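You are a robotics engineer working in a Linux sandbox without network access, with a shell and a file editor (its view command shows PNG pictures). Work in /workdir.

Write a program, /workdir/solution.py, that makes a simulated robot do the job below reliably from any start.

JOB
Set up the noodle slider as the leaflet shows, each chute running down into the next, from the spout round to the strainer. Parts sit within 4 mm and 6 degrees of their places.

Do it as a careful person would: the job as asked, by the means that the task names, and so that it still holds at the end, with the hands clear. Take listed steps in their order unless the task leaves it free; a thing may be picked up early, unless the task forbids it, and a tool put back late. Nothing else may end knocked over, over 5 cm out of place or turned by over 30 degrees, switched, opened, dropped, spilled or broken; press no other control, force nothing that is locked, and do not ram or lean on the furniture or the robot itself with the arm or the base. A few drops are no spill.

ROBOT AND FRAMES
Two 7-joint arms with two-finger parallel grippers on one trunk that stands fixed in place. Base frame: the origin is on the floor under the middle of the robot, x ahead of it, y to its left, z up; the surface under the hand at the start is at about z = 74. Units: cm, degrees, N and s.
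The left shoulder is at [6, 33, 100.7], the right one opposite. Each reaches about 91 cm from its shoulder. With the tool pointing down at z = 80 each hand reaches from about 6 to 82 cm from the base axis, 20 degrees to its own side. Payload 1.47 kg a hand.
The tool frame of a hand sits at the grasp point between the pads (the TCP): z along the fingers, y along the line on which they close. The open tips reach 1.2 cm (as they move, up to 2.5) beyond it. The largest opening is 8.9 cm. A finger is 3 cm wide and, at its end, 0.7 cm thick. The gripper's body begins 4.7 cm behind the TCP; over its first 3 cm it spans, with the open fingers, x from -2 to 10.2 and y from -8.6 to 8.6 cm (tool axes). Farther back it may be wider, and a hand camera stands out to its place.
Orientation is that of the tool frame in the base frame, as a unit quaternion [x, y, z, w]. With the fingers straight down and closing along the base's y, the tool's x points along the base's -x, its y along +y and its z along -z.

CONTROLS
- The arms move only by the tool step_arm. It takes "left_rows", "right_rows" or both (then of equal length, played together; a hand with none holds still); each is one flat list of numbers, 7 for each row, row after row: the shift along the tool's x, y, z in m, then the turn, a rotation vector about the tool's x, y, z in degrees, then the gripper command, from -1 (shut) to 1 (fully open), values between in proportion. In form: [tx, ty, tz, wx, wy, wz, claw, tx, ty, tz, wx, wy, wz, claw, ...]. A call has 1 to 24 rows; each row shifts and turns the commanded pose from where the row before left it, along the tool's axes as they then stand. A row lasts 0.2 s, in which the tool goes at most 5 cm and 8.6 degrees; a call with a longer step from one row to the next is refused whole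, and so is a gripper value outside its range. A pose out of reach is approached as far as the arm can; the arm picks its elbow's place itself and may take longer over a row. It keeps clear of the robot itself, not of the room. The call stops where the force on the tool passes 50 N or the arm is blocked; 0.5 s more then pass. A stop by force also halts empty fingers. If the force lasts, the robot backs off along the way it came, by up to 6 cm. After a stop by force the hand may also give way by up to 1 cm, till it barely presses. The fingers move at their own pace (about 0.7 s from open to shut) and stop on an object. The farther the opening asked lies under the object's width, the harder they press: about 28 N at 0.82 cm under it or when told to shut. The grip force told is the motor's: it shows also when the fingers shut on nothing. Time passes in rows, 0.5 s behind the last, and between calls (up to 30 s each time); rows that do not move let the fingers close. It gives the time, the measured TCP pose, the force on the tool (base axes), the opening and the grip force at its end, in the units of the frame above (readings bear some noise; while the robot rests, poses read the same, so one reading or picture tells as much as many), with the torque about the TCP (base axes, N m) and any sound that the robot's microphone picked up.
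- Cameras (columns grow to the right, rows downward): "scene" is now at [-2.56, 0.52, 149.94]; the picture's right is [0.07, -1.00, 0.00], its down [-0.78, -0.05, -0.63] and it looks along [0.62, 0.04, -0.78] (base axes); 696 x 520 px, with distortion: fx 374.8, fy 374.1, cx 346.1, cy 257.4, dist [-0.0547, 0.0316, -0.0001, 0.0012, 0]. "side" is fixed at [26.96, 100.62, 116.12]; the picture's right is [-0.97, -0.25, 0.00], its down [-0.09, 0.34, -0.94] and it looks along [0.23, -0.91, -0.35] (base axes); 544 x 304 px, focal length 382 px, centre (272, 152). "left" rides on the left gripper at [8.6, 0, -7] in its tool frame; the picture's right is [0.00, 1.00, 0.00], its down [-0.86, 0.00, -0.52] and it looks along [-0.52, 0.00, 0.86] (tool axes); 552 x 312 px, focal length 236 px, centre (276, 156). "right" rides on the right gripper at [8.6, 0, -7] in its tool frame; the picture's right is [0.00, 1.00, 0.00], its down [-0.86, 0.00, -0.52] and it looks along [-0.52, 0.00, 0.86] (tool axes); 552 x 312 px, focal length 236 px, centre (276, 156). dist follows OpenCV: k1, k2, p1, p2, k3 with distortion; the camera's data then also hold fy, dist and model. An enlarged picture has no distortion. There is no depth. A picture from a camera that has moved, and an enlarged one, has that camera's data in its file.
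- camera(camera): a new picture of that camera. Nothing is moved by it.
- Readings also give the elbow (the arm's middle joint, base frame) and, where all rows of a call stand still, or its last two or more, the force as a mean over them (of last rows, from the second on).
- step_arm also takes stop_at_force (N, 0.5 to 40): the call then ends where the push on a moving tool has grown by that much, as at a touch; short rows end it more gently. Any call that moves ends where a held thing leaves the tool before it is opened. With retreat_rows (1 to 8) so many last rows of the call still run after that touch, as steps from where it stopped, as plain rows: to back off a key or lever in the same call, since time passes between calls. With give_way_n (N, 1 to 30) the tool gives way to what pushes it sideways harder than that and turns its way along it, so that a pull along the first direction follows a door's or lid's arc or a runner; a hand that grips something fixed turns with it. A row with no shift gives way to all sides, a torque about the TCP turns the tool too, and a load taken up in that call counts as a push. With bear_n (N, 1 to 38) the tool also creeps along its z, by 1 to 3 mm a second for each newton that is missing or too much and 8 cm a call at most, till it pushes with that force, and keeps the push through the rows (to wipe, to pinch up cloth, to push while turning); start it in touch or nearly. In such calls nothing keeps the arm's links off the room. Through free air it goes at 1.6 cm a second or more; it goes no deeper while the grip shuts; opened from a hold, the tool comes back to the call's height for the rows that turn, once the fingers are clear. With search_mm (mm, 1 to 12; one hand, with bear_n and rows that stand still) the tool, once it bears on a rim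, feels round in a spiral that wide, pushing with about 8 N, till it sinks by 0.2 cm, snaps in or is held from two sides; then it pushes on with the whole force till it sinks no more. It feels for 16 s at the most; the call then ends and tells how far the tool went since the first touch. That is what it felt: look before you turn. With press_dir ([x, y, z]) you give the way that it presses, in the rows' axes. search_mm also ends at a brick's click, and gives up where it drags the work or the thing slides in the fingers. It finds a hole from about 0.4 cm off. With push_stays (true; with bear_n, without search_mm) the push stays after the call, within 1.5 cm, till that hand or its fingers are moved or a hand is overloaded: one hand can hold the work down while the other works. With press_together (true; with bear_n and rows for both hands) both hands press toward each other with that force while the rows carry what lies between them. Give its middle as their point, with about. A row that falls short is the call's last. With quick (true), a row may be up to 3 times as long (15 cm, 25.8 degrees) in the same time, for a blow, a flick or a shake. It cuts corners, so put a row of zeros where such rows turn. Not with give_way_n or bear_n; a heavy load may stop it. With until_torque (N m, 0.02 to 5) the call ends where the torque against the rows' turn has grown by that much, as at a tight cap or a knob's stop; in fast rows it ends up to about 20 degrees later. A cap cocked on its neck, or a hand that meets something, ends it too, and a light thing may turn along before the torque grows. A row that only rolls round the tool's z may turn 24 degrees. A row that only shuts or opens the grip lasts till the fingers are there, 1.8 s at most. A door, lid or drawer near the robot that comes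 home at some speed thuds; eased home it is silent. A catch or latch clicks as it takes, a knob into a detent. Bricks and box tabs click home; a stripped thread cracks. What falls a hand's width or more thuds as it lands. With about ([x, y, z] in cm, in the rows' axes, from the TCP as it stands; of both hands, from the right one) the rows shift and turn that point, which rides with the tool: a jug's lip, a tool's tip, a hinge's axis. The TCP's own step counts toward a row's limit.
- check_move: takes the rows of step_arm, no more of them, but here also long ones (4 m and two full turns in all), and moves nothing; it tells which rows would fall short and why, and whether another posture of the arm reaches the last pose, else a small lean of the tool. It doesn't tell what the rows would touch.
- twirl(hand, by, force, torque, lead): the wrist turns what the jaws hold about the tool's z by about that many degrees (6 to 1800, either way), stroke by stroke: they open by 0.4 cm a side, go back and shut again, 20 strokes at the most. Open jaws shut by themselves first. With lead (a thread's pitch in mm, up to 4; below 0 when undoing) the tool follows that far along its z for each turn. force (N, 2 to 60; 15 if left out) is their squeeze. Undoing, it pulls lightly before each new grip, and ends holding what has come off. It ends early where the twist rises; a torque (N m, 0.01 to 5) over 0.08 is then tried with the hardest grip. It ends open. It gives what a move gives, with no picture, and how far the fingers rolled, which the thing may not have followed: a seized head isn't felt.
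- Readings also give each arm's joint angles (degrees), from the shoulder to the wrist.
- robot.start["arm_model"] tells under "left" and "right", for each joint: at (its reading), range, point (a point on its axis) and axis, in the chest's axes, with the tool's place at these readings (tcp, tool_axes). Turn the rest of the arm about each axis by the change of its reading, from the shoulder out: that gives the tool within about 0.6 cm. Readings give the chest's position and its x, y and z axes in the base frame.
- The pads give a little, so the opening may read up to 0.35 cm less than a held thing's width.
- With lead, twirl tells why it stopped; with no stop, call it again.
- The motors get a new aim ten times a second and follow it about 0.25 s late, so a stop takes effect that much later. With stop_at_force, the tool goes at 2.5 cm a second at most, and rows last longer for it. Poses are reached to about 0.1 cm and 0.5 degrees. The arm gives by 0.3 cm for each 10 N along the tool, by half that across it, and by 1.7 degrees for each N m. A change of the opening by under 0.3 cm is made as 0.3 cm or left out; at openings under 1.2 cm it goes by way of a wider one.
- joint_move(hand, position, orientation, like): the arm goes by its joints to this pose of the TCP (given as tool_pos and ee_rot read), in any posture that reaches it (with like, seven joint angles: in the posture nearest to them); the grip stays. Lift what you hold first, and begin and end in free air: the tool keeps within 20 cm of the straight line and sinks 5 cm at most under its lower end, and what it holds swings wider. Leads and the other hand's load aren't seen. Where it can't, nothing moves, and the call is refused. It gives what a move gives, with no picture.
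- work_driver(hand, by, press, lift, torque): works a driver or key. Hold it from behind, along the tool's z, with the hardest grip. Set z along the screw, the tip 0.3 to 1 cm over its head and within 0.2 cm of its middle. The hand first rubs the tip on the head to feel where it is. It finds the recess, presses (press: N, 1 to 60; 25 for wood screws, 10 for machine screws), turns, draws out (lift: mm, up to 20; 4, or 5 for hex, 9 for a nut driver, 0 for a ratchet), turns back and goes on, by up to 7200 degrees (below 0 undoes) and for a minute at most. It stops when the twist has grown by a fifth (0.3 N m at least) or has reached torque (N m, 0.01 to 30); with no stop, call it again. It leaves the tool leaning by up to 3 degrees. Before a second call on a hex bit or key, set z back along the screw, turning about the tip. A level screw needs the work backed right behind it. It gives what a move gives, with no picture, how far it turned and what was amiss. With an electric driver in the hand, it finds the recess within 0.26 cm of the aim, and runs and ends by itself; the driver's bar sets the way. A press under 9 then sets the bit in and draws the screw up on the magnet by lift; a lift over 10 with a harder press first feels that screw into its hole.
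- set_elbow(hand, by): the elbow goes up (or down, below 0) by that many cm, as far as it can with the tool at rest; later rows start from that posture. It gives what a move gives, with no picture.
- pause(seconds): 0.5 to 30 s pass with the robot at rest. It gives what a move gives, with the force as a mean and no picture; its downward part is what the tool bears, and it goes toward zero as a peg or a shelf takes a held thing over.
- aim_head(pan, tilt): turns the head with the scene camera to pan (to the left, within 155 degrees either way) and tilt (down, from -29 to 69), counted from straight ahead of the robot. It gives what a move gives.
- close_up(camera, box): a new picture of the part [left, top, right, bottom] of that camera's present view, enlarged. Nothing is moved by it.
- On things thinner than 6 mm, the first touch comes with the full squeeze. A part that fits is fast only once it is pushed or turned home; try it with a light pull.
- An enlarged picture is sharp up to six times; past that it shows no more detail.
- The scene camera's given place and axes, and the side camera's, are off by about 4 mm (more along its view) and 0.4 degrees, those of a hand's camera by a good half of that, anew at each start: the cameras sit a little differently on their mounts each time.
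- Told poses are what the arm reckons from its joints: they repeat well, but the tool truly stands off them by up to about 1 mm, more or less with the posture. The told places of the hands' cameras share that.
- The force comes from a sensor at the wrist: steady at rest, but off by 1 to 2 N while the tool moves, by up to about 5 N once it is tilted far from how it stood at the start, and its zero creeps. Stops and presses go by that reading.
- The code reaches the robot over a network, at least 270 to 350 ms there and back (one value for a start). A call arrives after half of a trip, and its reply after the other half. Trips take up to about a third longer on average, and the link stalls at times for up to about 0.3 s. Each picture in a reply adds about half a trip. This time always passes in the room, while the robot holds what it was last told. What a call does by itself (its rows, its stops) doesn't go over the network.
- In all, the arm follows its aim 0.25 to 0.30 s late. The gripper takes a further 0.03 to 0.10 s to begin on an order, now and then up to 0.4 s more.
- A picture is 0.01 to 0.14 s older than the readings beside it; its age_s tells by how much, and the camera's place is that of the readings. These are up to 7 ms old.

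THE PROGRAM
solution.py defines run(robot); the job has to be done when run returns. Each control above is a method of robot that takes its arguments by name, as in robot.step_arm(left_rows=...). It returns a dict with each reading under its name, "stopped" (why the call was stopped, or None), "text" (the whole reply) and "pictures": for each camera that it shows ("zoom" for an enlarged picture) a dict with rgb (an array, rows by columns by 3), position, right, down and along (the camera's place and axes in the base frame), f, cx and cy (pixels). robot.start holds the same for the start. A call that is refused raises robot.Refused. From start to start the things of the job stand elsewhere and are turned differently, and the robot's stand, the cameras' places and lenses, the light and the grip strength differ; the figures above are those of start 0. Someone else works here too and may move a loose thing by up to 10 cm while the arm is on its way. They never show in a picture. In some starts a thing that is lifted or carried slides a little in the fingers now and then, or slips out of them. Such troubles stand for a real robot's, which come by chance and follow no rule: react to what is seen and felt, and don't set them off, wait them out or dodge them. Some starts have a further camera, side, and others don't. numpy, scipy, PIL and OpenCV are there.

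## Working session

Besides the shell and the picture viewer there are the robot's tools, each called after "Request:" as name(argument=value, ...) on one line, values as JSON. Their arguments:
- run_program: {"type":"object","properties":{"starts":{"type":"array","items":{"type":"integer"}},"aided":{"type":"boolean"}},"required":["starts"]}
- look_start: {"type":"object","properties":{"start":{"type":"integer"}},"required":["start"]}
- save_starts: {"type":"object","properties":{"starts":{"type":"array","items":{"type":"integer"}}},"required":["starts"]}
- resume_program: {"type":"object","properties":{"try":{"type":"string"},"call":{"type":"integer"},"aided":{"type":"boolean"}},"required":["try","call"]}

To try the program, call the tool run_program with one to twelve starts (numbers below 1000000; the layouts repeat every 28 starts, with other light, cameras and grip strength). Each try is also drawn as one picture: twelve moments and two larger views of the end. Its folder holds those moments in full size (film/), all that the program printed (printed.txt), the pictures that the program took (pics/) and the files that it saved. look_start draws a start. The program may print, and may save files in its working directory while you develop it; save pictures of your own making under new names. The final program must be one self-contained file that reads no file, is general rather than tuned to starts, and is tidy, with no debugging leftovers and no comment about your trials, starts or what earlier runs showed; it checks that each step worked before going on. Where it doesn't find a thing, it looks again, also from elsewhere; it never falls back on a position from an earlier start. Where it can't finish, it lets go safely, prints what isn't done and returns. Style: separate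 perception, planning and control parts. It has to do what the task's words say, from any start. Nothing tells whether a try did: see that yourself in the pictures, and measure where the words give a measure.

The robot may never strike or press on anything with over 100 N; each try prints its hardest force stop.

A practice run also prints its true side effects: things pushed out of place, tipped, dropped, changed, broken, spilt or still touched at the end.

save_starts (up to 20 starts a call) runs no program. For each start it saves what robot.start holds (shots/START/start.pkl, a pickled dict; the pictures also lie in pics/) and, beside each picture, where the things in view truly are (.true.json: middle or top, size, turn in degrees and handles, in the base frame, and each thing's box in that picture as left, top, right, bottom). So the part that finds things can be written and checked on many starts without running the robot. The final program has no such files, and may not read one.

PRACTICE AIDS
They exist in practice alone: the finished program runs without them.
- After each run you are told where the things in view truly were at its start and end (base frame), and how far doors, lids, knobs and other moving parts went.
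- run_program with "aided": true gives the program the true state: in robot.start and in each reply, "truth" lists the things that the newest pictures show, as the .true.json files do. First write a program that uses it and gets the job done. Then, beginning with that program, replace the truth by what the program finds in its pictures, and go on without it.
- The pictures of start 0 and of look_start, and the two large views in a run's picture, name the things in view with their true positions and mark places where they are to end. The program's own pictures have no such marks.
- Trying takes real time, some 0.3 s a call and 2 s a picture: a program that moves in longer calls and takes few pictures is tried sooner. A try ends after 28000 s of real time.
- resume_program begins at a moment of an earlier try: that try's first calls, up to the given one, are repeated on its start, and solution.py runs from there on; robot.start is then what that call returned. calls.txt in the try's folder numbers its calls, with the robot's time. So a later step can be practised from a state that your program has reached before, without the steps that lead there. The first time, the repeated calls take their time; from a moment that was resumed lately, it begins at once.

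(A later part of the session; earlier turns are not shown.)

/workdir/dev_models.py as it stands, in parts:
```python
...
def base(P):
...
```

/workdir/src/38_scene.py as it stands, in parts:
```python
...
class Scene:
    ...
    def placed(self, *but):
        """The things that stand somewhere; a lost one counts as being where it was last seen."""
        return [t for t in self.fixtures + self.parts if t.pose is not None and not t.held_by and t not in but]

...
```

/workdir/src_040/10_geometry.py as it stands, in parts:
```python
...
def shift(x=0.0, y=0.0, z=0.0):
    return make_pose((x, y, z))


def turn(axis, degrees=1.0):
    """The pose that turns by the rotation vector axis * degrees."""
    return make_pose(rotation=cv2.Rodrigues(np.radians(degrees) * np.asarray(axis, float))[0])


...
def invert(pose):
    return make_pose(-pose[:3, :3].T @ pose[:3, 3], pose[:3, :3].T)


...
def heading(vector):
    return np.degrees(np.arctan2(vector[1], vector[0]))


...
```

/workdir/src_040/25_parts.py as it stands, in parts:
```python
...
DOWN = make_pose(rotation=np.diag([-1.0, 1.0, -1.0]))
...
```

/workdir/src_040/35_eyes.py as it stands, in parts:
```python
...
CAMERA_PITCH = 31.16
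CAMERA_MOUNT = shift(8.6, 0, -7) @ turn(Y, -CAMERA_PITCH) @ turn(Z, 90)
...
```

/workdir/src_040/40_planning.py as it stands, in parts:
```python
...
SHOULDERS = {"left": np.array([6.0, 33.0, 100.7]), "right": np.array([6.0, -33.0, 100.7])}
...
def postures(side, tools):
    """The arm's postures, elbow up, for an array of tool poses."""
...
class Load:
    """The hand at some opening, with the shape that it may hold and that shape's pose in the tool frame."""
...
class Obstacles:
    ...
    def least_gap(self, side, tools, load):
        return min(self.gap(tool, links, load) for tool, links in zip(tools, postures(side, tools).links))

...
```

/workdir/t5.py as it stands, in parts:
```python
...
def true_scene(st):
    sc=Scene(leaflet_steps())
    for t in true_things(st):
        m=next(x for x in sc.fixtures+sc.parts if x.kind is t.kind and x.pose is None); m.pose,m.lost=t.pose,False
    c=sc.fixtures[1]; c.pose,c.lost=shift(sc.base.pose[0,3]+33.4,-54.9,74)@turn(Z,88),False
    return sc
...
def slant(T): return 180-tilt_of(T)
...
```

```bash
cd /workdir && cat src/40_planning.py
```

```text
# ------------------------------------------------------------------ planning

SHOULDERS = {"left": np.array([6.0, 33.0, 100.7]), "right": np.array([6.0, -33.0, 100.7])}
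PARKING = {side: shift(30, y, 112) @ turn(Z, 180) @ DOWN for side, y in (("left", 53), ("right", -53))}
UPPER_ARM, FOREARM = np.array([5.25, 29.3]), np.array([-7.75, 34.25])     # across and along each link
WRIST_OFFSET, TOOL_LENGTH = 7.6, 24.68
HOVER = 7.0       # how far before a grasp the hand stops to look
LIFT = 3.8        # how high a part is raised off its place, and carried over its seat
FAR = 3.0         # clearances beyond this count the same


@dataclass
class Postures:
    joints: np.ndarray
    links: np.ndarray         # the elbow, the wrist and the back of the hand
    strain: np.ndarray        # 0 where the arm is at ease, over 1 where it can't hold the pose


def postures(side, tools):
    """The arm's postures, elbow up, for an array of tool poses."""
    tools = np.reshape(tools, (-1, 4, 4))
    along = tools[:, :3, 2]
    back = tools[:, :3, 3] - TOOL_LENGTH * along - SHOULDERS[side]
    upper, fore = np.hypot(*UPPER_ARM), np.hypot(*FOREARM)
    kink1, kink2 = np.arctan2(*UPPER_ARM), np.arctan2(*FOREARM)
    forearm = unit(back * (1, 1, 0))
    for _ in range(10):
        wrist = back + WRIST_OFFSET * unit(np.sum(forearm * along, 1, keepdims=True) * along - forearm)
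        span, outward = np.linalg.norm(wrist, axis=1), unit(wrist * (1, 1, 0))
        bend = np.arccos(np.clip((span ** 2 - upper ** 2 - fore ** 2) / (2 * upper * fore), -1, 1))
        lift = np.arccos(wrist[:, 2] / span) - np.arctan2(fore * np.sin(bend), upper + fore * np.cos(bend))
        pitch = (lift + bend - kink2)[:, None]
        forearm = np.sin(pitch) * outward + np.cos(pitch) * Z
    sideways = np.cross(Z, outward)
    hand = np.stack([np.cross(sideways, forearm), sideways, forearm], 1) @ (tools[:, :3, :3] * (-1, -1, 1))
    mirror = -1 if side == "left" else 1
    joints = np.degrees(np.column_stack([
        mirror * np.arctan2(wrist[:, 1], wrist[:, 0]), lift - kink1, 0 * lift, bend + kink1 - kink2,
        mirror * np.arctan2(hand[:, 1, 2], hand[:, 0, 2]), np.arccos(np.clip(hand[:, 2, 2], -1, 1)),
        mirror * np.arctan2(hand[:, 2, 1], -hand[:, 2, 0])]))
    elbow = upper * (np.sin(lift)[:, None] * outward + np.cos(lift)[:, None] * Z)
    strain = np.max([0 * span, (span - (upper + fore - 6)) / 4.5, (joints[:, 3] - 155) / 18, (35 - joints[:, 5]) / 23,
                     (np.abs(joints[:, 4]) - 45) / 55, (np.abs(joints[:, 6]) - 105) / 45], axis=0)
    return Postures(joints, np.stack([elbow, wrist, back], 1) + SHOULDERS[side], strain)


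def limb_bodies(side, tool):
    """The upper arm and the forearm, from the elbow out."""
    elbow, wrist, _ = postures(side, tool).links[0]
    return [(LIMB_SHAPE, pointing(elbow, end)) for end in (SHOULDERS[side], wrist)]


def poses_between(side, start, goal, shares):
    """Tool poses on the straight way; the hand rolls the way round that the wrist allows."""
    yaws, swings = [], []
    for pose, roll in zip((start, goal), postures(side, [start, goal]).joints[:, 6]):
        swings.append(unit(np.cross(-Z, pose[:3, 2])) * (180 - tilt_of(pose)))
        about = heading(pose[:3, 3] - SHOULDERS[side]) + (roll if side == "left" else -roll)
        yaws.append(about + wrap(heading((turn(-swings[-1]) @ pose)[:, 0]) - about))
    shares = np.asarray(shares, float)[:, None]
    swing = Rotation.from_rotvec(swings[0] + shares * (swings[1] - swings[0]), degrees=True)
    roll = Rotation.from_rotvec((180 + yaws[0] + shares * (yaws[1] - yaws[0])) * Z, degrees=True)
    poses = np.tile(np.eye(4), (len(shares), 1, 1))
    poses[:, :3, :3] = (swing * roll).as_matrix() @ DOWN[:3, :3]
    poses[:, :3, 3] = start[:3, 3] + shares * (goal[:3, 3] - start[:3, 3])
    return poses


def sweep_between(side, start, goal):
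    """How far the tool goes and turns on the straight way."""
    poses = poses_between(side, start, goal, np.linspace(0, 1, 5))
    return distance_between(start, goal), 4 * max(map(angle_between, poses, poses[1:]))


def straight_in(tool):
    """Tool poses on the way from the hover to a grasp."""
    return [tool @ shift(z=-back) for back in (0, 1.5, 3, 5, HOVER)]


class Load:
    """The hand at some opening, with the shape that it may hold and that shape's pose in the tool frame."""

    def __init__(self, opening, shape=None, pose=None):
        self.boxes = np.concatenate([finger_boxes(opening), HAND_BOXES])
        self.opening, self.shape, self.pose = opening, shape, pose


class Obstacles:
    def __init__(self, bodies, table=-np.inf):
        self.points = np.vstack([np.empty((0, 3))] + [apply(pose, shape.cloud) for shape, pose in bodies]).astype(np.float32)
        self.table = table

    def box_gap(self, frame, boxes):
        local = (self.points - frame[:3, 3].astype(np.float32)) @ frame[:3, :3].astype(np.float32)
        for axis in (2, 1, 0):
            local = local[(local[:, axis] > boxes[:, 0, axis].min() - FAR) & (local[:, axis] < boxes[:, 1, axis].max() + FAR)]
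        outside = np.maximum(np.maximum(boxes[:, 0] - local[:, None], local[:, None] - boxes[:, 1]), 0)
        lowest = frame[2, 3] + (boxes * frame[2, :3]).min(1).sum(1).min()
        return min(lowest - self.table, np.sqrt((outside ** 2).sum(2).min(initial=FAR ** 2)))

    def link_gap(self, start, end, radius):
        lowest = min(start[2], end[2]) - radius
        points = self.points[self.points[:, 2] > lowest - FAR] - start
        share = np.clip(points @ (end - start) / np.sum((end - start) ** 2), 0, 1)
        nearest = np.linalg.norm(points - share[:, None] * (end - start), axis=1).min(initial=FAR + radius)
        return min(lowest - self.table, nearest - radius)

    def gap(self, tool, links, load):
        """The clearance of arm, hand and load, up to FAR."""
        elbow, wrist, back = links
        gaps = [self.box_gap(tool, load.boxes), self.link_gap(elbow, wrist, 7.0), self.link_gap(wrist, back, 5.5),
                self.link_gap(back, apply(tool, (0, 0, -19)), 5.0)]
        if load.shape is not None:
            gaps.append(self.box_gap(tool @ load.pose, load.shape.boxes))
        return min(gaps)

    def least_gap(self, side, tools, load):
        return min(self.gap(tool, links, load) for tool, links in zip(tools, postures(side, tools).links))

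    def hand_gap(self, tool, opening):
        """The clearance of the hand alone, on its straight way to or from the pose."""
        return min(self.box_gap(pose, Load(opening).boxes) for pose in straight_in(tool))


@cache
def parked_partner(side):
    """The other arm, parked, as an obstacle."""
    other = next(other for other in SHOULDERS if other != side)
    return Obstacles(limb_bodies(other, PARKING[other]) + hand_bodies(PARKING[other], FULL_OPENING))


def plan_route(side, start, goal, load, obstacles, caution=1.0):
    """The shortest of the clear ways that rise, pass at most one via point and come down; None if none is.
    With less caution it passes things closer and strains the arm more."""
    ends = [(pose, obstacles.least_gap(side, [pose], load)) for pose in (start, goal)]
    if ends[1][1] < 0.02:
        return None
    most_strain = max(1.45 - 0.45 * caution, postures(side, [start, goal]).strain.max() + 0.05)
    rises = (0, 3, 6, 10, 15, 21, 28)
    nodes = [shift(z=rise) @ pose for pose in (start, goal) for rise in rises]
    middle = poses_between(side, start, goal, [0.5])[0]
    for x, y, z in itertools.product((32, 42, 52, 62)[load.shape is not None:], (-20, -10, 0, 10, 20), (14, 22, 30, 38, 46)):
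        nodes.append(make_pose((x, middle[1, 3] + y, obstacles.table + z), middle[:3, :3]))

    @cache
    def clear(a, b):
        length, angle = sweep_between(side, nodes[a], nodes[b])
        tools = poses_between(side, nodes[a], nodes[b], np.linspace(0, 1, int(length / 1.5 + angle / 6) + 2))
        posture = postures(side, tools)
        if posture.strain.max() > most_strain:
            return False
        for k in sorted(range(len(tools)), key=lambda k: (k % 4, -k)):
            funnels = [gap - 0.15 + 0.12 * caution * max(distance_between(tools[k], end) - 2, 0) for end, gap in ends]
            if obstacles.gap(tools[k], posture.links[k], load) < min(2.2, 3 * caution, *funnels):
                return False
        return True

    count, places = len(rises), np.array(nodes)[:, :3, 3]
    lengths = np.linalg.norm(places[:, None] - places, axis=2)
    vias = [[]] + [[k] for k in range(2 * count, len(nodes)) if postures(side, nodes[k]).strain[0] < 1]
    routes = [list(dict.fromkeys([0, up, *via, count + down, count]))
              for up in range(count) for down in range(count) for via in vias]
    for route in sorted(routes, key=lambda r: lengths[r[:-1], r[1:]].sum() + 3 * len(r) + 12 * (max(r) >= 2 * count)):
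        legs = list(zip(route, route[1:]))
        if all(clear(*leg) for leg in [legs[0], legs[-1]] + legs[1:-1]):
            return [nodes[k] for k in route[1:]]
    return None


def high_over(side, point):
    """An easy pose, fingers down, above all things on the table and as nearly over the point as the arm reaches."""
    out = (point - SHOULDERS[side])[:2]
    reach = np.clip(np.linalg.norm(out), 31, 53)
    return shift(*SHOULDERS[side][:2], 113) @ turn(Z, heading(out)) @ shift(reach) @ turn(Z, 180) @ DOWN


def cheapest(options, estimate, cost):
    """Gives the options of finite cost, the cheapest first; estimate is a lower bound that is quick to get."""
    waiting = []
    for number, option in enumerate(sorted(options, key=estimate)):
        while waiting and waiting[0][0] <= estimate(option):
            yield heapq.heappop(waiting)[2]
        if cost(option) < np.inf:
            heapq.heappush(waiting, (cost(option), number, option))
    yield from (option for _, _, option in sorted(waiting))


def crowding(gap, least):
    """The cost of a clearance."""
    return 2.5 * max(1 - gap / 1.8, 0) if gap > least else np.inf


def effort_of(side, tools, lift, steepest=60):
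    """The cost of coming straight to each of the tool poses and rising from it."""
    strain = np.max([postures(side, t).strain for t in (tools, tools @ shift(z=-HOVER), shift(z=lift) @ tools)], axis=0)
    slant = np.degrees(np.arccos(np.clip(-tools[:, 2, 2], -1, 1)))
    effort = 2 * strain ** 2 + slant / 48 + (np.maximum(slant - 40, 0) / 30) ** 2
    return np.where((strain < 1) & (slant < steepest), effort, np.inf)


@dataclass(eq=False)
class Reach:
    """A hand's way to a thing in some pose."""
    side: str
    thing: Thing
    grasp: Grasp
    tool: np.ndarray
    obstacles: Obstacles
    effort: float = 0.0

    @classmethod
    def options(cls, thing, pose, grasps, obstacles):
        tools = pose @ np.array([grasp.pose for grasp in grasps])
        return [cls(side, thing, grasp, tool, obstacles, effort + grasp.cost / 2) for side in SHOULDERS
                for grasp, tool, effort in zip(grasps, tools, effort_of(side, tools, LIFT)) if effort < np.inf]

    @property
    def above(self):
        return shift(z=LIFT) @ self.tool

    def resembles(self, other):
        close = distance_between(self.tool, other.tool) < 1 and angle_between(self.tool, other.tool) < 10
        return close and self.side == other.side

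    def clearance(self, spare):
        """The room round the hand while its fingers are open by that much more than the thing's width;
        none if they brush against something as they shut."""
        openings = self.grasp.width + np.arange(0, spare, 0.4)
        if any(self.obstacles.box_gap(self.tool, Load(opening).boxes) < 0.05 for opening in openings):
            return 0.0
        tools = straight_in(self.tool) + [self.above] * (not self.thing.held_by)
        return self.obstacles.least_gap(self.side, tools, Load(self.grasp.width + spare))


class Taking(Reach):
    @cached_property
    def room(self):
        """The clearance and the opening with which the fingers come in best."""
        own, best = Obstacles([(self.thing.kind.shape, self.tool @ invert(self.grasp.pose))]), (0.0, None)
        for spare in (2.4, 1.6, 1.0):
            if best[0] < spare / 2:
                gap = min(self.clearance(spare), 0.75 * spare)
                if gap > best[0] + 0.1 and own.hand_gap(self.tool, self.grasp.width + spare) > 0.15:
                    best = gap, self.grasp.width + spare
        return best

    @cached_property
    def cost(self):
        gap, ends = self.room[0], [self.tool @ shift(z=-HOVER), self.above]
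        if gap and not self.thing.held_by and parked_partner(self.side).least_gap(self.side, ends, Load(FULL_OPENING)) < 1:
            return np.inf
        return self.effort + crowding(gap, 0.15) + 2 * (gap < 0.4)

    def leads_to(self, tool, caution):
        """Whether the lifted thing can be carried to this tool pose."""
        load = Load(self.grasp.width, self.thing.kind.shape, invert(self.grasp.pose))
        return plan_route(self.side, self.above, tool, load, self.obstacles, caution) is not None


class Setting(Reach):
    @cached_property
    def cost(self):
        return self.effort + crowding(self.clearance(0.3), 0.05)


@dataclass
class Plan:
    """How a part is taken and set down: by one hand, or by two with a handover between them."""
    taking: Taking
    setting: Setting

    @property
    def estimate(self):
        return self.taking.effort + self.setting.effort + angle_between(self.taking.tool, self.setting.tool) / 400

    @property
    def cost(self):
        known = self.estimate + self.setting.cost - self.setting.effort
        return known + self.taking.cost - self.taking.effort if known < np.inf else known


def hands_fit(giving, taking):
    """The room that two hands have on one part while the one comes in and the other leaves."""
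    if giving.pose[:3, 2] @ taking.pose[:3, 2] > 0.75:
        return 0.0
    gap = Obstacles(hand_bodies(giving.pose, giving.width)).hand_gap(taking.pose, taking.width + 1.6)
    return gap and min(gap, Obstacles(hand_bodies(taking.pose, taking.width)).hand_gap(giving.pose, giving.width + 1.0) + 0.2)


class Planner:
    """Plans how a loose part gets to its place; bias(reach) makes some reaches cost more."""

    def __init__(self, scene, thing, place, obstacles, bias=lambda reach: 0):
        self.scene, self.thing, self.obstacles, self.bias = scene, thing, obstacles, bias
        self.settings = self.reaches(Setting, place, thing.kind.grasps)

    def reaches(self, sort, pose, grasps):
        reaches = sort.options(self.thing, pose, grasps, self.obstacles)
        for reach in reaches:
            reach.effort += self.bias(reach)
        return reaches

    def in_one_hand(self):
        """The plans without a handover, the best first."""
        plans = [Plan(taking, setting) for taking in self.reaches(Taking, self.thing.pose, self.thing.kind.grasps)
                 for setting in self.settings if (taking.side, taking.grasp.family) == (setting.side, setting.grasp.family)]
        return cheapest(plans, attrgetter("estimate"), attrgetter("cost"))

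    def direct(self):
        plans = itertools.islice(self.in_one_hand(), 8)
        return next((plan for plan in plans if plan.taking.leads_to(plan.setting.above, 1.0)), None)

    def by_handover(self):
        """Where no handover suits any taking, the plan at least gets the part lifted out to a better place."""
        takings = self.reaches(Taking, self.thing.pose, self.thing.kind.pinches + self.thing.kind.grasps)
        takings = list(itertools.islice(cheapest(takings, attrgetter("effort"), attrgetter("cost")), 30))
        pairs = ((taking, handover) for taking in takings if (handover := self.handover(taking.side, taking.grasp))
                 and taking.leads_to(handover.pose @ taking.grasp.pose, 0.3))
        if found := list(itertools.islice(pairs, 6)):
            taking, handover = min(found, key=lambda pair: pair[0].cost + pair[1].cost)
            return Plan(taking, handover.setting)
        settings = cheapest(self.settings, attrgetter("effort"), attrgetter("cost"))
        return next((Plan(takings[0], setting) for setting in settings if takings and setting.side != takings[0].side), None)

    def handover(self, side, giving):
        """How the other hand takes the part over from this one, which holds it by the given grasp."""
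        fit = cache(lambda grasp: crowding(hands_fit(giving, grasp), 0.5))
        options = [(setting, grasp) for setting in self.settings if setting.side != side
                   for grasp in self.thing.kind.grasps if grasp.family == setting.grasp.family]

        def cost(option):
            return fit(option[1]) + option[0].cost if fit(option[1]) < np.inf else np.inf

        tried = set()
        for setting, grasp in cheapest(options, lambda option: option[0].effort, cost):
            if grasp not in tried and len(tried) < 3:
                tried.add(grasp)
                if meeting := self.meeting({side: giving, setting.side: grasp}):
                    return Handover(grasp, meeting[1], setting, meeting[0] + cost((setting, grasp)))
        return None

    @cached_property
    def meeting_points(self):
        """Points in the air with their costs: low ones over a bare stretch of the table are best."""
        spots = [np.array([x, y, self.scene.table]) for x in range(34, 63, 7) for y in range(-32, 33, 8)]
        tall = self.obstacles.points[self.obstacles.points[:, 2] > self.scene.table + 1.5, :2]
        return [(height / 10 + 2 * (np.linalg.norm(tall - spot[:2], axis=1).min() < 6), shift(*spot + height * Z))
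                for spot in spots if self.scene.on_table(spot, 10) for height in (10, 15, 21, 28)]

    def meeting(self, grasps):
        """The cost and the part's pose at which the two hands best hold it by these grasps; None if there is none."""
        left, right = (grasps[side].pose for side in ("left", "right"))
        across = unit(right[:3, 2] - left[:3, 2])
        ahead = unit(np.cross(left[:3, 2] + right[:3, 2] + 0.01 * left[:3, 0], across))
        level = make_pose(rotation=[ahead, across, np.cross(ahead, across)]) @ shift(*-self.thing.kind.shape.centre)
        attitudes = [turn(Z, yaw) @ turn(X, roll) @ turn(Y, pitch) @ level
                     for yaw, roll, pitch in itertools.product((0, 30, -30, 60, -60), (0, 20, -20), range(0, 360, 30))]
        attitudes = [pose for pose in attitudes if max((pose @ left)[2, 2], (pose @ right)[2, 2]) < 0.2]
        costs, points = zip(*self.meeting_points)
        costs = np.repeat(costs, len(attitudes))
        poses = (np.array(points)[:, None] @ np.reshape(attitudes, (-1, 4, 4))).reshape(-1, 4, 4)
        for side, grasp in grasps.items():
            usable = costs < np.inf
            costs[usable] += effort_of(side, poses[usable] @ grasp.pose, 0, steepest=102)
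        ranking = np.argsort(costs)[:min(80, np.sum(costs < np.inf))]
        return next(((costs[k], poses[k]) for k in ranking if self.has_room(poses[k], grasps)), None)

    def has_room(self, pose, grasps):
        """Whether the part in this pose and the arms that hold it keep clear of all things and of each other."""
        ways = {side: straight_in(pose @ grasp.pose)[::4] for side, grasp in grasps.items()}
        left, right = (postures(side, ways[side]).links[0, 1] for side in ("left", "right"))
        if left[1] - right[1] < 15 or self.obstacles.box_gap(pose, self.thing.kind.shape.boxes) < 2.2:
            return False
        return all(obstacles.least_gap(side, ways[side], Load(grasps[side].width + 1.6)) > 2.2
                   for side, other in itertools.permutations(grasps)
                   for obstacles in (self.obstacles, Obstacles(limb_bodies(other, ways[other][0]))))


@dataclass
class Handover:
    grasp: Grasp              # of the hand that takes over
    pose: np.ndarray          # of the part while both hold it
    setting: Setting
    cost: float


def rank_parts(scene, step):
    """The loose parts that suit the step; first the one that leaves the best choice for the like steps to come."""
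    parts = scene.loose(step.kind)
    if len(parts) < 2:
        return parts
    steps, costs = [s for s in scene.undone() if s.kind is step.kind], {}
    for (k, later), part in itertools.product(enumerate(steps), parts):
        mounted = [(s.kind.shape, scene.base.pose @ s.place) for s in steps[:k]]
        obstacles = Obstacles([thing.body for thing in scene.placed(*(parts if k else [part]))] + mounted, scene.table)
        plan = next(Planner(scene, part, scene.base.pose @ later.place, obstacles).in_one_hand(), None)
        costs[part, k] = plan.cost if plan else 20 if k else 50
    orders = sorted(itertools.permutations(parts), key=lambda order: sum(costs[part, k] for k, part in enumerate(order)))
    return list(dict.fromkeys(order[0] for order in orders))


def resting_places(scene, thing, origin):
    """Poses in which a held thing can be left: in the holder, on a bare spot upright or as it lay, or where it lay."""
    kind, points = thing.kind, Obstacles([other.body for other in scene.placed()]).points[:, :2]
    origins = [] if origin is None else [origin]
    yield from (seat @ symmetry for seat in scene.holder_seats(kind) for symmetry in kind.symmetries())
    attitudes = [make_pose(rotation=pose[:3, :3]) @ shift(*-kind.shape.centre) for pose in (np.eye(4), *origins)]
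    spots = [np.array([x, y, scene.table]) for x in range(32, 65, 4) for y in range(-44, 45, 4)]
    rooms = [np.linalg.norm(points - spot[:2], axis=1).min() - kind.shape.radius for spot in spots]
    costs = [np.linalg.norm(spot - thing.centre) - 5 * min(room, 8) for room, spot in zip(rooms, spots)]
    for _, room, spot in sorted(zip(costs, rooms, spots), key=itemgetter(0)):
        if room > 2 and scene.on_table(spot, kind.shape.radius + 5):
            for attitude, yaw in itertools.product(attitudes, (0, 45, -45, 90, -90, 180)):
                yield shift(*spot) @ shift(z=-kind.shape.bottom(attitude)) @ turn(Z, yaw) @ attitude
    yield from origins


class SeatSearch:
    """Where a seat may lie off its measured place, as far as tries that came down on its rim have told."""

    def __init__(self, kind, seat):
        sides = max(kind.turns, 4)
        self.kind, self.walls = kind, np.array([(seat @ turn(Z, 360 * k / sides))[:2, 0] for k in range(sides)])
        self.offsets = kind.play * np.mgrid[-4:4.1:0.25, -4:4.1:0.25].reshape(2, -1).T
        self.chances = (1 + np.sum((self.offsets / kind.play) ** 2, axis=1)) ** -2

    def catching(self, aim, walls):
        """For each offset of the seat, the chance that a try at the aim comes down on one of these walls."""
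        return 0.5 + 0.5 * np.tanh(2.5 * ((aim - self.offsets) @ walls.T).max(1) / self.kind.play - 0.75)

    def aim(self):
        likely = self.offsets[np.argsort(-self.chances)[:100]]
        return min(likely, key=lambda aim: self.catching(aim, self.walls) @ self.chances)

    def note_miss(self, aim, touch):
        """touch is how far off its axis the part was borne; on a peg that is too little to tell the side."""
        touched = self.walls[self.walls @ touch > 0.9]
        if self.kind.entry == PEG_LENGTH or not len(touched):
            touched = self.walls
        self.chances = self.chances * (0.15 * self.catching(aim, self.walls) + 0.85 * self.catching(aim, touched))


def plan_viewpoints(side, point, distance, count, obstacles):
    """Tool poses, as different as can be, from which the empty hand's camera looks at the point."""
    azimuth = heading(point - SHOULDERS[side])
    tools = []
    for pitch, roll in itertools.product((10, -5, 25, 40), (0, 45, -45, 95, -95)):
        camera = shift(*point) @ turn(Z, azimuth + 180 + roll) @ turn(Y, CAMERA_PITCH - pitch) @ DOWN
        camera[:3, :3] = (camera @ CAMERA_MOUNT)[:3, :3]
        tool = camera @ shift(z=-distance) @ invert(CAMERA_MOUNT)
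        if postures(side, tool).strain[0] < 0.7 and obstacles.least_gap(side, [tool], Load(8.8)) > 2.5:
            tools.append(tool)

    def apart(a, b):
        return angle_between(a, b) + 3 * distance_between(a @ CAMERA_MOUNT, b @ CAMERA_MOUNT)

    chosen = tools[:1]
    while len(chosen) < min(count, len(tools)):
        chosen.append(max(tools, key=lambda tool: min(apart(tool, other) for other in chosen)))
    return sorted(chosen, key=lambda tool: postures(side, tool).joints[0, 6])


def plan_glances(side, tool, opening, landmarks, obstacles, bodies):
    """Tool poses on either side of the given one, turned like it, from which the camera sees the landmarks."""
    level = turn(Z, heading(tool[:, 1]) - 90)

    def merit(offset):
        pose = shift(*apply(level, offset)) @ tool
        to_camera = invert(pose @ CAMERA_MOUNT)
        seen = apply(to_camera, landmarks)
        rays = seen / seen[:, 2:]
        depths = cast_rays(rays, [(shape, to_camera @ place) for shape, place in [(finger_shape(opening), pose), *bodies]])[0]
        share = np.mean((depths > seen[:, 2] - 0.3) & (np.abs(rays[:, :2]) < (1.05, 0.58)).all(1) & (seen[:, 2] > 0))
        return share - 0.03 * np.linalg.norm(np.abs(offset) - (0, 4.5, 0)), pose

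    glances = []
    for sign in (1, -1):
        offsets = itertools.product((-6, -3, 0, 3, 6), sign * np.array([2.5, 4.5, 7]), (0, 2, 4, 8))
        poses = (pose for _, pose in sorted(map(merit, offsets), key=itemgetter(0), reverse=True)
                 if postures(side, pose).strain[0] < 1 and obstacles.least_gap(side, [pose], Load(opening)) > 1.7)
        glances += itertools.islice(poses, 1)
    return glances
```

```bash
cd /workdir && cat src/35_eyes.py && cat runs/041_start20/printed.txt && cat runs/041_start25/printed.txt && cat tmp/cv.py && cat t5.py
```

```text
def shown_colours(view, shape, pose, others):
    """The share of the shape that the view shows, and the share of that which has the shape's colours."""
    corners = view.project(apply(pose, shape.corners))
    grid = np.linspace(corners.min(0), corners.max(0), 28)
    pixels = np.stack(np.meshgrid(grid[:, 0], grid[:, 1]), -1).reshape(-1, 2)
    depths, colours = cast_rays(view.rays(pixels), [(shape, invert(view.pose) @ pose)])
    total = np.sum(colours != NOTHING)
    keep = (colours != NOTHING) & view.shows(pixels)
    pixels, depths = pixels[keep], depths[keep]
    pixels = pixels[cast_rays(view.rays(pixels), view.hiders(shape, others))[0] > depths]
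    if len(pixels) < 5:
        return 0.0, 0.0
    columns, rows = np.round(pixels).astype(int).T
    likeness = view.likeness(view.rgb[rows, columns])
    own = set(shape.colours) | ({WHITE, GREY, DARK} if {WHITE, GREY} & set(shape.colours) else set())
    return len(pixels) / total, np.mean(likeness[list(own)].sum(0) / (likeness.sum(0) + 1e-3))


def coverage(views, shape, pose, others):
    """The same over several views."""
    shown, coloured = np.transpose([shown_colours(view, shape, pose, others) for view in views])
    return shown.max(), np.average(coloured, weights=shown + 1e-9)


def best_fit(views, shape, guesses, spread, others):
    """The best of the fits that start at the guesses; spread counts along and about the shape's own axes."""
    return max((fit_pose(views, shape, guess, spread, others, guess @ shift(*shape.centre)) for guess in guesses),
               key=lambda fit: fit.support)


def credit(views, shape, fit, others):
    """How sure it is, from 0 to 1, that the fitted shape is there. White takes on the colours round it."""
    shown, coloured = coverage(views, shape, fit.pose, others)
    enough = 0.45 if shape.colours[0] == WHITE else 0.7
    return min(fit.quality, 2 * fit.firmness) * min(coloured / enough, 1) if shown > 0.2 else 0.0


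def rough_poses(views, kind, others, table, region):
    """The likeliest pose of a part that may lie in any attitude, unless nothing looks like it."""
    shape, matches = kind.shape, match_silhouettes(views, kind.shape, others, table, region)
    poses = [pose for score, pose in matches if score > max(0.15, 0.8 * matches[0][0])]
    if not poses:
        return []
    if kind not in RODS:
        poses = [either for pose in poses for either in (pose, shape.turned(pose, turn(Y, 180)))]
    if kind in (CUP, STRAINER, PUMP):
        # These have much the same silhouette however they lie.
        poses[:0] = [shift(*apply(poses[0], shape.centre)) @ turn(Z, yaw) @ turn(Y, pitch) @ shift(*-shape.centre)
                     for pitch in (0, 180, 90) for yaw in range(0, 360, 30)]
    guesses = []
    for pose in poses:
        if all(distance_between(pose, g) > 1.5 or angle_between(kind.nearest(pose, g), g) > 25 for g in guesses):
            guesses.append(pose)
    return [best_fit(views, shape, guesses[:28], (0.5, 0.5, 0.5, 7, 7, 7), others).pose]


def likely_places(views, kind, level, region, others):
    """Guesses, best first and apart from each other, for a thing that stands on the level."""
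    attitudes = [turn(Z, yaw) for yaw in kind.headings]
    matches = [match for view in views for match in match_outline(view, kind, attitudes, level, region, others)]
    centres = []
    for _, pose in sorted(matches, key=lambda match: -match[0]):
        centre = apply(pose, kind.shape.centre)
        if len(centres) < 4 and all(np.linalg.norm(centre - other) > 0.4 * kind.shape.radius for other in centres):
            centres.append(centre)
            yield pose


def solve_mount(cameras, fits, pose, pose_spread, mount_spread):
    """The camera's error on its mount, and the base's pose, that best explain fits from several camera poses."""
    centre = BASE.shape.centre
    arm_error = np.diag(np.repeat((0.04, 0.06), 3) ** 2)
    whiteners = [np.linalg.cholesky(np.linalg.inv(4 * fit.covariance + arm_error)).T for fit in fits]

    def unpack(unknowns):
        return (nudged(np.eye(4), unknowns[:6] * np.repeat(mount_spread, 3)),
                nudged(pose, unknowns[6:] * pose_spread, centre))

    def misses(unknowns):
        error, base = unpack(unknowns)
        found = [camera @ error @ invert(camera) @ fit.pose for camera, fit in zip(cameras, fits)]
        offsets = [np.r_[apply(f, centre) - apply(base, centre), rotation_vector(f @ invert(base))] for f in found]
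        return np.concatenate([unknowns] + [whitener @ offset for whitener, offset in zip(whiteners, offsets)])

    return unpack(least_squares(misses, np.zeros(12), loss="soft_l1", f_scale=2.0).x)


CAMERA_PITCH = 31.16
CAMERA_MOUNT = shift(8.6, 0, -7) @ turn(Y, -CAMERA_PITCH) @ turn(Z, 90)


class Eyes:
    """Takes pictures, and keeps what is known of each camera's mount and colours."""

    def __init__(self, link, arms):
        self.link, self.arms = link, arms
        self.lenses, self.errors, self.tones, self.casts = {}, {}, {}, {}
        for camera in ("scene", "left", "right"):
            picture = link.robot.start["pictures"].get(camera) or link.call("camera", camera=camera)["pictures"][camera]
            self.errors[camera], self.tones[camera] = np.eye(4), table_tone(picture["rgb"], TABLE_TONE)
            self.lenses[camera] = View(picture, camera_pose(picture), self.tones[camera])

    def calibrate(self, camera, views, fits, base, base_spread, mount_spread):
        """Corrects the camera's mount by fits of the base, and gives the base's pose. The colour cast is taken
        from the base's plate, which has no sheen as the table has."""
        error, base = solve_mount([view.pose for view in views], fits, base, base_spread, mount_spread)
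        plate, colours = BASE.shape.cloud[np.isclose(BASE.shape.cloud[:, 2], PLATE_TOP)], []
        for view, fit in zip(views, fits):
            pixels = view.project(apply(fit.pose, plate))
            columns, rows = np.round(pixels[view.shows(pixels)]).astype(int).T
            colours.append(view.rgb[rows, columns])
        self.errors[camera] = self.errors[camera] @ error
        self.casts[camera] = np.median(tone_of(np.vstack(colours)), axis=0)[:2] - PLATE_CAST
        return base

    def view(self, camera, box=None):
        whole = box is None
        box = [0, 0, *self.lenses[camera].size] if whole else box
        picture = self.link.call("close_up", camera=camera, box=[int(value) for value in box])["pictures"]["zoom"]
        tone = table_tone(picture["rgb"], self.tones[camera])
        tone[:2] = self.casts.get(camera, tone[:2])
        if whole:
            self.tones[camera], self.lenses[camera].pose = tone, camera_pose(picture)
        view = View(picture, camera_pose(picture) @ self.errors[camera], tone)
        view.screens = [body for arm in self.arms.values() for body in arm.bodies]
        return view

    def view_of(self, camera, point, radius):
        """An enlarged view of the ball round the point."""
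        lens = self.lenses[camera]
        if camera in self.arms:
            lens.pose = self.arms[camera].pose @ CAMERA_MOUNT
        local = apply(invert(lens.pose @ self.errors[camera]), point)
        zoom = np.clip(lens.size[1] / 2 * local[2] / (radius * lens.focal), 1, 5)
        size = np.round(lens.size / zoom)
        corner = np.clip(np.round(lens.pixels(local) - size / 2), 0, lens.size - size)
        return self.view(camera, [*corner, *(corner + size)])

    def views_of(self, camera, kind, pose):
        return [self.view_of(camera, apply(pose, point), radius) for point, radius in kind.marks]

    def tool_in(self, camera, view):
        """The tool's pose as a hand's view tells it, which is finer than the readings."""
        return view.pose @ invert(CAMERA_MOUNT @ self.errors[camera])
At the dipping cup: the base doesn't show well.
At the dipping cup: the base doesn't show well.
At the dipping cup: the base doesn't show well.
At the dipping cup: the base doesn't show well.
At the dipping cup: the base doesn't show well.
At the dipping cup: the base doesn't show well.
At the dipping cup: the base doesn't show well.
At the dipping cup: the base doesn't show well.
Not done: dipping cup, strainer, pump, shortest pillar, tallest pillar, tall pillar, short pillar, chute on the shortest pillar, chute on the short pillar, chute on the tall pillar, chute on the tallest pillar, riser pipe, spout.
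At the chute on the tallest pillar: the chute slipped out of the fingers.
At the riser pipe: the riser pipe slipped out of the fingers.
At the strainer: the part is nowhere to be seen.
At the strainer: the part is nowhere to be seen.
At the strainer: the part is nowhere to be seen.
Not done: strainer, riser pipe, spout.
from t5 import *
for st in range(26):
    sc=true_scene(st); ob=Obstacles([t.body for t in sc.placed()],74)
    print(st,sc.base.centre[:2].round(0),[(s[0],d,len(plan_viewpoints(s,sc.base.centre,d,9,ob))) for s in SHOULDERS for d in (31,38,45)])
from dev import *
import sys
def true_scene(st):
    sc=Scene(leaflet_steps())
    for t in true_things(st):
        m=next(x for x in sc.fixtures+sc.parts if x.kind is t.kind and x.pose is None); m.pose,m.lost=t.pose,False
    c=sc.fixtures[1]; c.pose,c.lost=shift(sc.base.pose[0,3]+33.4,-54.9,74)@turn(Z,88),False
    return sc
def fakejob(sc):
    j=Job.__new__(Job); j.scene=sc; j.failed=[]; j.plan=None; return j
def slant(T): return 180-tilt_of(T)
if __name__=='__main__':
  for st in map(int,sys.argv[1:]):
    sc=true_scene(st); job=fakejob(sc); line=[]; t0=time.time()
    for step in sc.steps:
        parts=rank_parts(sc,step); job.plan=None
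        if not parts:
            p=next(x for x in sc.parts if x.kind is step.kind and x.step is None); p.pose,p.step,p.lost=sc.base.pose@step.place,step,False; line.append('-'); continue
        try: pl=job.make_plan(parts,step)
        except Trouble: line.append('NONE'); p=parts[0]; p.pose,p.step=sc.base.pose@step.place,step; continue
        tk,se=pl.taking,pl.setting; o='left' if se.side=='right' else 'right'; ob=Obstacles([t.body for t in sc.placed()]+limb_bodies(o,PARKING[o])+hand_bodies(PARKING[o],8),74)
        seat=apply(sc.place_of(step),(0,0,step.kind.entry/2)); car=sc.carrier_of(step); cs=apply(car.pose,car.kind.shape.corners); lm=cs[np.linalg.norm(cs-seat,axis=1)<3.8]
        gl=plan_glances(se.side,se.above,1.5,lm,ob,[t.body for t in sc.placed() if np.linalg.norm(t.centre-seat)<22])
        r=len(gl)==2 and plan_route(se.side,PARKING[se.side],gl[0],Load(1.5),ob) and plan_route(se.side,gl[0],gl[1],Load(1.5),ob) and plan_route(tk.side,gl[1] if tk.side==se.side else PARKING[tk.side],tk.tool@shift(z=-HOVER),Load(tk.room[1]),ob)
        line.append('%s%s%.1f/%.0f%s%s'%(tk.side[0],'' if tk.side==se.side else '>',pl.cost,slant(se.tool),('' if tk.room[1]-tk.grasp.width>2 else 'n')+'w'*(tk.grasp.width==.85),'' if r else 'NOROUTE%d'%len(gl)))
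        tk.thing.pose,tk.thing.step=sc.base.pose@step.place,step
    print(st,*line,'t%.0f'%(time.time()-t0),flush=True)
```

```bash
cd /workdir && head -60 runs/041_start20/calls.txt | cut -c1-170; ls runs/041_start20/pics | head -60
```

```text
1 1.3 s step_arm
2 4.5 s joint_move
3 6.1 s step_arm
4 9.1 s joint_move
5 10.5 s aim_head
6 10.8 s close_up
7 11.3 s close_up
8 11.7 s close_up
9 12.2 s close_up
10 35.0 s aim_head
11 35.3 s close_up
12 35.8 s close_up
13 36.2 s close_up
14 36.7 s close_up
15 48.1 s joint_move
16 51.5 s step_arm
17 51.7 s close_up
18 53.2 s step_arm
19 57.8 s step_arm
20 62.1 s step_arm
21 64.0 s joint_move
22 65.4 s step_arm
23 66.4 s joint_move
24 67.8 s step_arm
25 68.8 s joint_move
26 70.3 s aim_head
27 70.6 s close_up
28 71.1 s close_up
29 71.5 s close_up
30 72.0 s close_up
31 78.2 s joint_move
32 81.7 s step_arm
33 82.0 s close_up
34 83.5 s step_arm
35 88.6 s step_arm
36 92.8 s step_arm
37 95.5 s joint_move
38 96.9 s step_arm
39 97.9 s joint_move
40 99.3 s step_arm
41 100.3 s joint_move
42 101.6 s aim_head
43 101.9 s close_up
44 102.4 s close_up
45 102.9 s close_up
46 103.3 s close_up
47 109.9 s joint_move
48 114.0 s step_arm
49 114.3 s close_up
50 115.8 s step_arm
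51 120.4 s step_arm
52 124.6 s step_arm
53 126.5 s joint_move
54 127.9 s step_arm
55 128.9 s joint_move
56 130.3 s step_arm
57 131.4 s joint_move
58 132.7 s aim_head
59 133.0 s close_up
60 133.4 s close_up
000_left.json
000_left.png
000_right.json
000_right.png
000_scene.json
000_scene.png
000_side.json
000_side.png
007_zoom.json
007_zoom.png
008_zoom.json
008_zoom.png
010_zoom.json
010_zoom.png
011_zoom.json
011_zoom.png
014_zoom.json
014_zoom.png
015_zoom.json
015_zoom.png
016_zoom.json
016_zoom.png
017_zoom.json
017_zoom.png
021_zoom.json
021_zoom.png
034_zoom.json
034_zoom.png
035_zoom.json
035_zoom.png
036_zoom.json
036_zoom.png
037_zoom.json
037_zoom.png
041_zoom.json
041_zoom.png
055_zoom.json
055_zoom.png
056_zoom.json
056_zoom.png
057_zoom.json
057_zoom.png
058_zoom.json
058_zoom.png
062_zoom.json
062_zoom.png
075_zoom.json
075_zoom.png
076_zoom.json
076_zoom.png
077_zoom.json
077_zoom.png
078_zoom.json
078_zoom.png
082_zoom.json
082_zoom.png
094_zoom.json
094_zoom.png
095_zoom.json
095_zoom.png
```

View /workdir/shots/20/pics/000_scene.png

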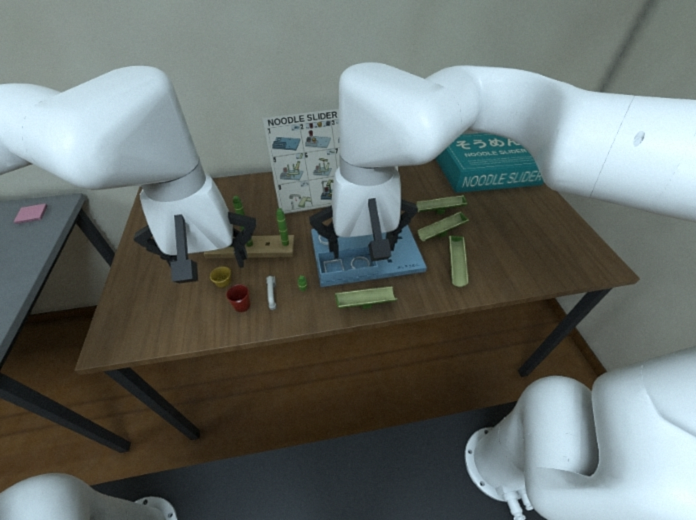

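```bash
cd /workdir && cat > tmp/cv2.py <<'E'
from t5 import *
for st,side in ((20,'left'),(19,'left'),(24,'left')):
  sc=true_scene(st); ob=Obstacles([t.body for t in sc.placed()],74)
  point=sc.base.centre; print(st,point.round(1))
  azimuth = heading(point - SHOULDERS[side])
  for distance in (31,38):
    print('d',distance)
    for pitch in (-5,10,25,40,55,70):
        row=[]
        for roll in (-95,-45,-20,0,20,45,95):
            camera = shift(*point) @ turn(Z, azimuth + 180 + roll) @ turn(Y, CAMERA_PITCH - pitch) @ DOWN
            camera[:3, :3] = (camera @ CAMERA_MOUNT)[:3, :3]
            tool = camera @ shift(z=-distance) @ invert(CAMERA_MOUNT)
            row.append('%5.2f/%3.1f'%(postures(side, tool).strain[0],ob.least_gap(side,[tool],Load(8.8))))
        print('%3d'%pitch,*row,' slant %.0f'%slant(tool), 'cam',(tool@CAMERA_MOUNT)[:3,3].round(0))
E
./py tmp/cv2.py
```

```text
Traceback (most recent call last):
  File "/workdir/tmp/cv2.py", line 1, in <module>
    from t5 import *
  File "/workdir/t5.py", line 1, in <module>
    from dev import *
  File "/workdir/dev.py", line 3, in <module>
    if os.path.basename(_f)<os.environ.get('UPTO','99'): exec(compile(open(_f).read(),_f,'exec'))
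                                                         ~~~~^^^^^^^^^^^^^^^^^^^^^^^^^^^^^^^^^^^^
  File "/workdir/src/00_head.py", line 14, in <module>
    import cv2
  File "/workdir/tmp/cv2.py", line 3, in <module>
    sc=true_scene(st); ob=Obstacles([t.body for t in sc.placed()],74)
       ^^^^^^^^^^
NameError: name 'true_scene' is not defined
```

```bash
cd /workdir && mv tmp/cv2.py tmp/vp2.py && rm -rf tmp/__pycache__ && ./py tmp/vp2.py
```

```text
20 [ 65.3 -20.   76.6]
d 31
 -5  4.29/3.0  0.58/3.0  0.13/3.0  0.50/3.0  0.13/3.0  0.58/3.0  4.29/3.0  slant 36 cam [ 64. -22. 107.]
 10  3.80/3.0  2.13/3.0  1.64/3.0  1.51/3.0  1.64/3.0  2.13/3.0  3.80/3.0  slant 21 cam [ 69. -16. 107.]
 25  3.51/3.0  3.92/3.0  4.04/3.0  4.08/3.0  4.04/3.0  3.92/3.0  3.51/3.0  slant 6 cam [ 73. -10. 105.]
 40  3.43/3.0  5.76/3.0  6.39/3.0  6.55/3.0  6.39/3.0  5.76/3.0  3.43/3.0  slant 9 cam [ 77.  -4. 100.]
 55  3.57/3.0  7.52/3.0  8.57/3.0  8.83/3.0  8.57/3.0  7.52/3.0  3.57/3.0  slant 24 cam [81.  0. 94.]
 70  3.91/3.0  9.13/3.0 10.49/3.0 10.84/1.4 10.49/3.0  9.13/3.0  3.91/0.9  slant 39 cam [83.  3. 87.]
d 38
 -5  4.73/3.0  0.91/3.0  0.00/3.0  0.11/3.0  0.00/3.0  0.91/3.0  4.73/3.0  slant 36 cam [ 63. -23. 114.]
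 10  4.22/3.0  2.77/3.0  2.34/3.0  2.24/3.0  2.34/3.0  2.77/3.0  4.22/3.0  slant 21 cam [ 69. -15. 114.]
 25  3.93/3.0  4.80/3.0  5.05/3.0  5.11/3.0  5.05/3.0  4.80/3.0  3.93/3.0  slant 6 cam [ 75.  -7. 111.]
 40  3.88/3.0  6.82/3.0  7.61/3.0  7.81/3.0  7.61/3.0  6.82/3.0  3.88/3.0  slant 9 cam [ 80.  -0. 106.]
 55  4.08/3.0  8.73/3.0  9.94/3.0 10.25/3.0  9.94/3.0  8.73/3.0  4.08/3.0  slant 24 cam [84.  5. 98.]
 70  4.50/3.0 10.44/3.0 11.96/3.0 12.34/3.0 11.96/3.0 10.44/3.0  4.50/3.0  slant 39 cam [87.  9. 90.]
19 [ 65.3 -10.   76.6]
d 31
 -5  2.97/3.0  0.00/3.0  0.37/3.0  0.78/3.0  0.37/3.0  0.00/3.0  2.97/3.0  slant 36 cam [ 64. -12. 107.]
 10  2.47/3.0  0.81/3.0  0.30/3.0  0.17/3.0  0.30/3.0  0.81/3.0  2.47/3.0  slant 21 cam [ 68.  -5. 107.]
 25  2.17/3.0  2.58/3.0  2.70/3.0  2.73/3.0  2.70/3.0  2.58/3.0  2.17/3.0  slant 6 cam [ 72.   1. 105.]
 40  2.10/3.0  4.41/3.0  5.03/3.0  5.19/3.0  5.03/3.0  4.41/3.0  2.10/3.0  slant 9 cam [ 76.   7. 100.]
 55  2.27/3.0  6.17/3.0  7.20/3.0  7.46/3.0  7.20/3.0  6.17/3.0  2.27/3.0  slant 24 cam [78. 12. 94.]
 70  2.66/3.0  7.78/3.0  9.11/3.0  9.45/3.0  9.11/3.0  7.78/3.0  2.66/1.1  slant 39 cam [80. 15. 87.]
d 38
 -5  3.45/3.0  0.00/3.0  0.00/3.0  0.35/3.0  0.00/3.0  0.00/3.0  3.45/3.0  slant 36 cam [ 64. -13. 114.]
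 10  2.92/3.0  1.47/3.0  1.05/3.0  0.93/3.0  1.05/3.0  1.47/3.0  2.92/3.0  slant 21 cam [ 69.  -4. 114.]
 25  2.63/3.0  3.49/3.0  3.73/3.0  3.79/3.0  3.73/3.0  3.49/3.0  2.63/3.0  slant 6 cam [ 74.   4. 111.]
 40  2.60/3.0  5.50/3.0  6.27/3.0  6.47/3.0  6.27/3.0  5.50/3.0  2.60/3.0  slant 9 cam [ 78.  11. 106.]
 55  2.83/3.0  7.40/3.0  8.58/3.0  8.88/3.0  8.58/3.0  7.40/3.0  2.83/3.0  slant 24 cam [81. 17. 98.]
 70  3.30/3.0  9.11/3.0 10.59/3.0 10.96/3.0 10.59/3.0  9.11/3.0  3.30/0.8  slant 39 cam [84. 21. 90.]
24 [ 55.3 -20.   76.6]
d 31
 -5  2.80/3.0  0.00/3.0  0.39/3.0  0.81/3.0  0.39/3.0  0.00/3.0  2.80/3.0  slant 36 cam [ 53. -22. 107.]
 10  2.29/3.0  0.63/3.0  0.12/3.0  0.00/3.0  0.12/3.0  0.63/3.0  2.29/3.0  slant 21 cam [ 59. -16. 107.]
 25  1.99/3.0  2.39/3.0  2.51/3.0  2.55/3.0  2.51/3.0  2.39/3.0  1.99/3.0  slant 6 cam [ 64. -10. 105.]
 40  1.92/3.0  4.22/3.0  4.85/3.0  5.01/3.0  4.85/3.0  4.22/3.0  1.92/3.0  slant 9 cam [ 69.  -5. 100.]
 55  2.10/3.0  5.99/3.0  7.01/3.0  7.27/3.0  7.01/3.0  5.99/3.0  2.10/3.0  slant 24 cam [72. -1. 94.]
 70  2.49/3.0  7.60/3.0  8.92/3.0  9.25/1.6  8.92/2.9  7.60/3.0  2.49/0.0  slant 39 cam [75.  2. 87.]
d 38
 -5  3.27/3.0  0.00/3.0  0.02/3.0  0.38/3.0  0.02/3.0  0.00/3.0  3.27/3.0  slant 36 cam [ 53. -22. 114.]
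 10  2.75/3.0  1.29/3.0  0.87/3.0  0.76/3.0  0.87/3.0  1.29/3.0  2.75/3.0  slant 21 cam [ 60. -15. 114.]
 25  2.46/3.0  3.31/3.0  3.55/3.0  3.61/3.0  3.55/3.0  3.31/3.0  2.46/3.0  slant 6 cam [ 66.  -8. 111.]
 40  2.43/3.0  5.32/3.0  6.09/3.0  6.29/3.0  6.09/3.0  5.32/3.0  2.43/3.0  slant 9 cam [ 72.  -2. 106.]
 55  2.66/3.0  7.22/3.0  8.39/3.0  8.69/3.0  8.39/3.0  7.22/3.0  2.66/3.0  slant 24 cam [76.  3. 98.]
 70  3.14/3.0  8.92/3.0 10.40/3.0 10.77/3.0 10.40/3.0  8.92/3.0  3.14/0.8  slant 39 cam [79.  7. 90.]
```

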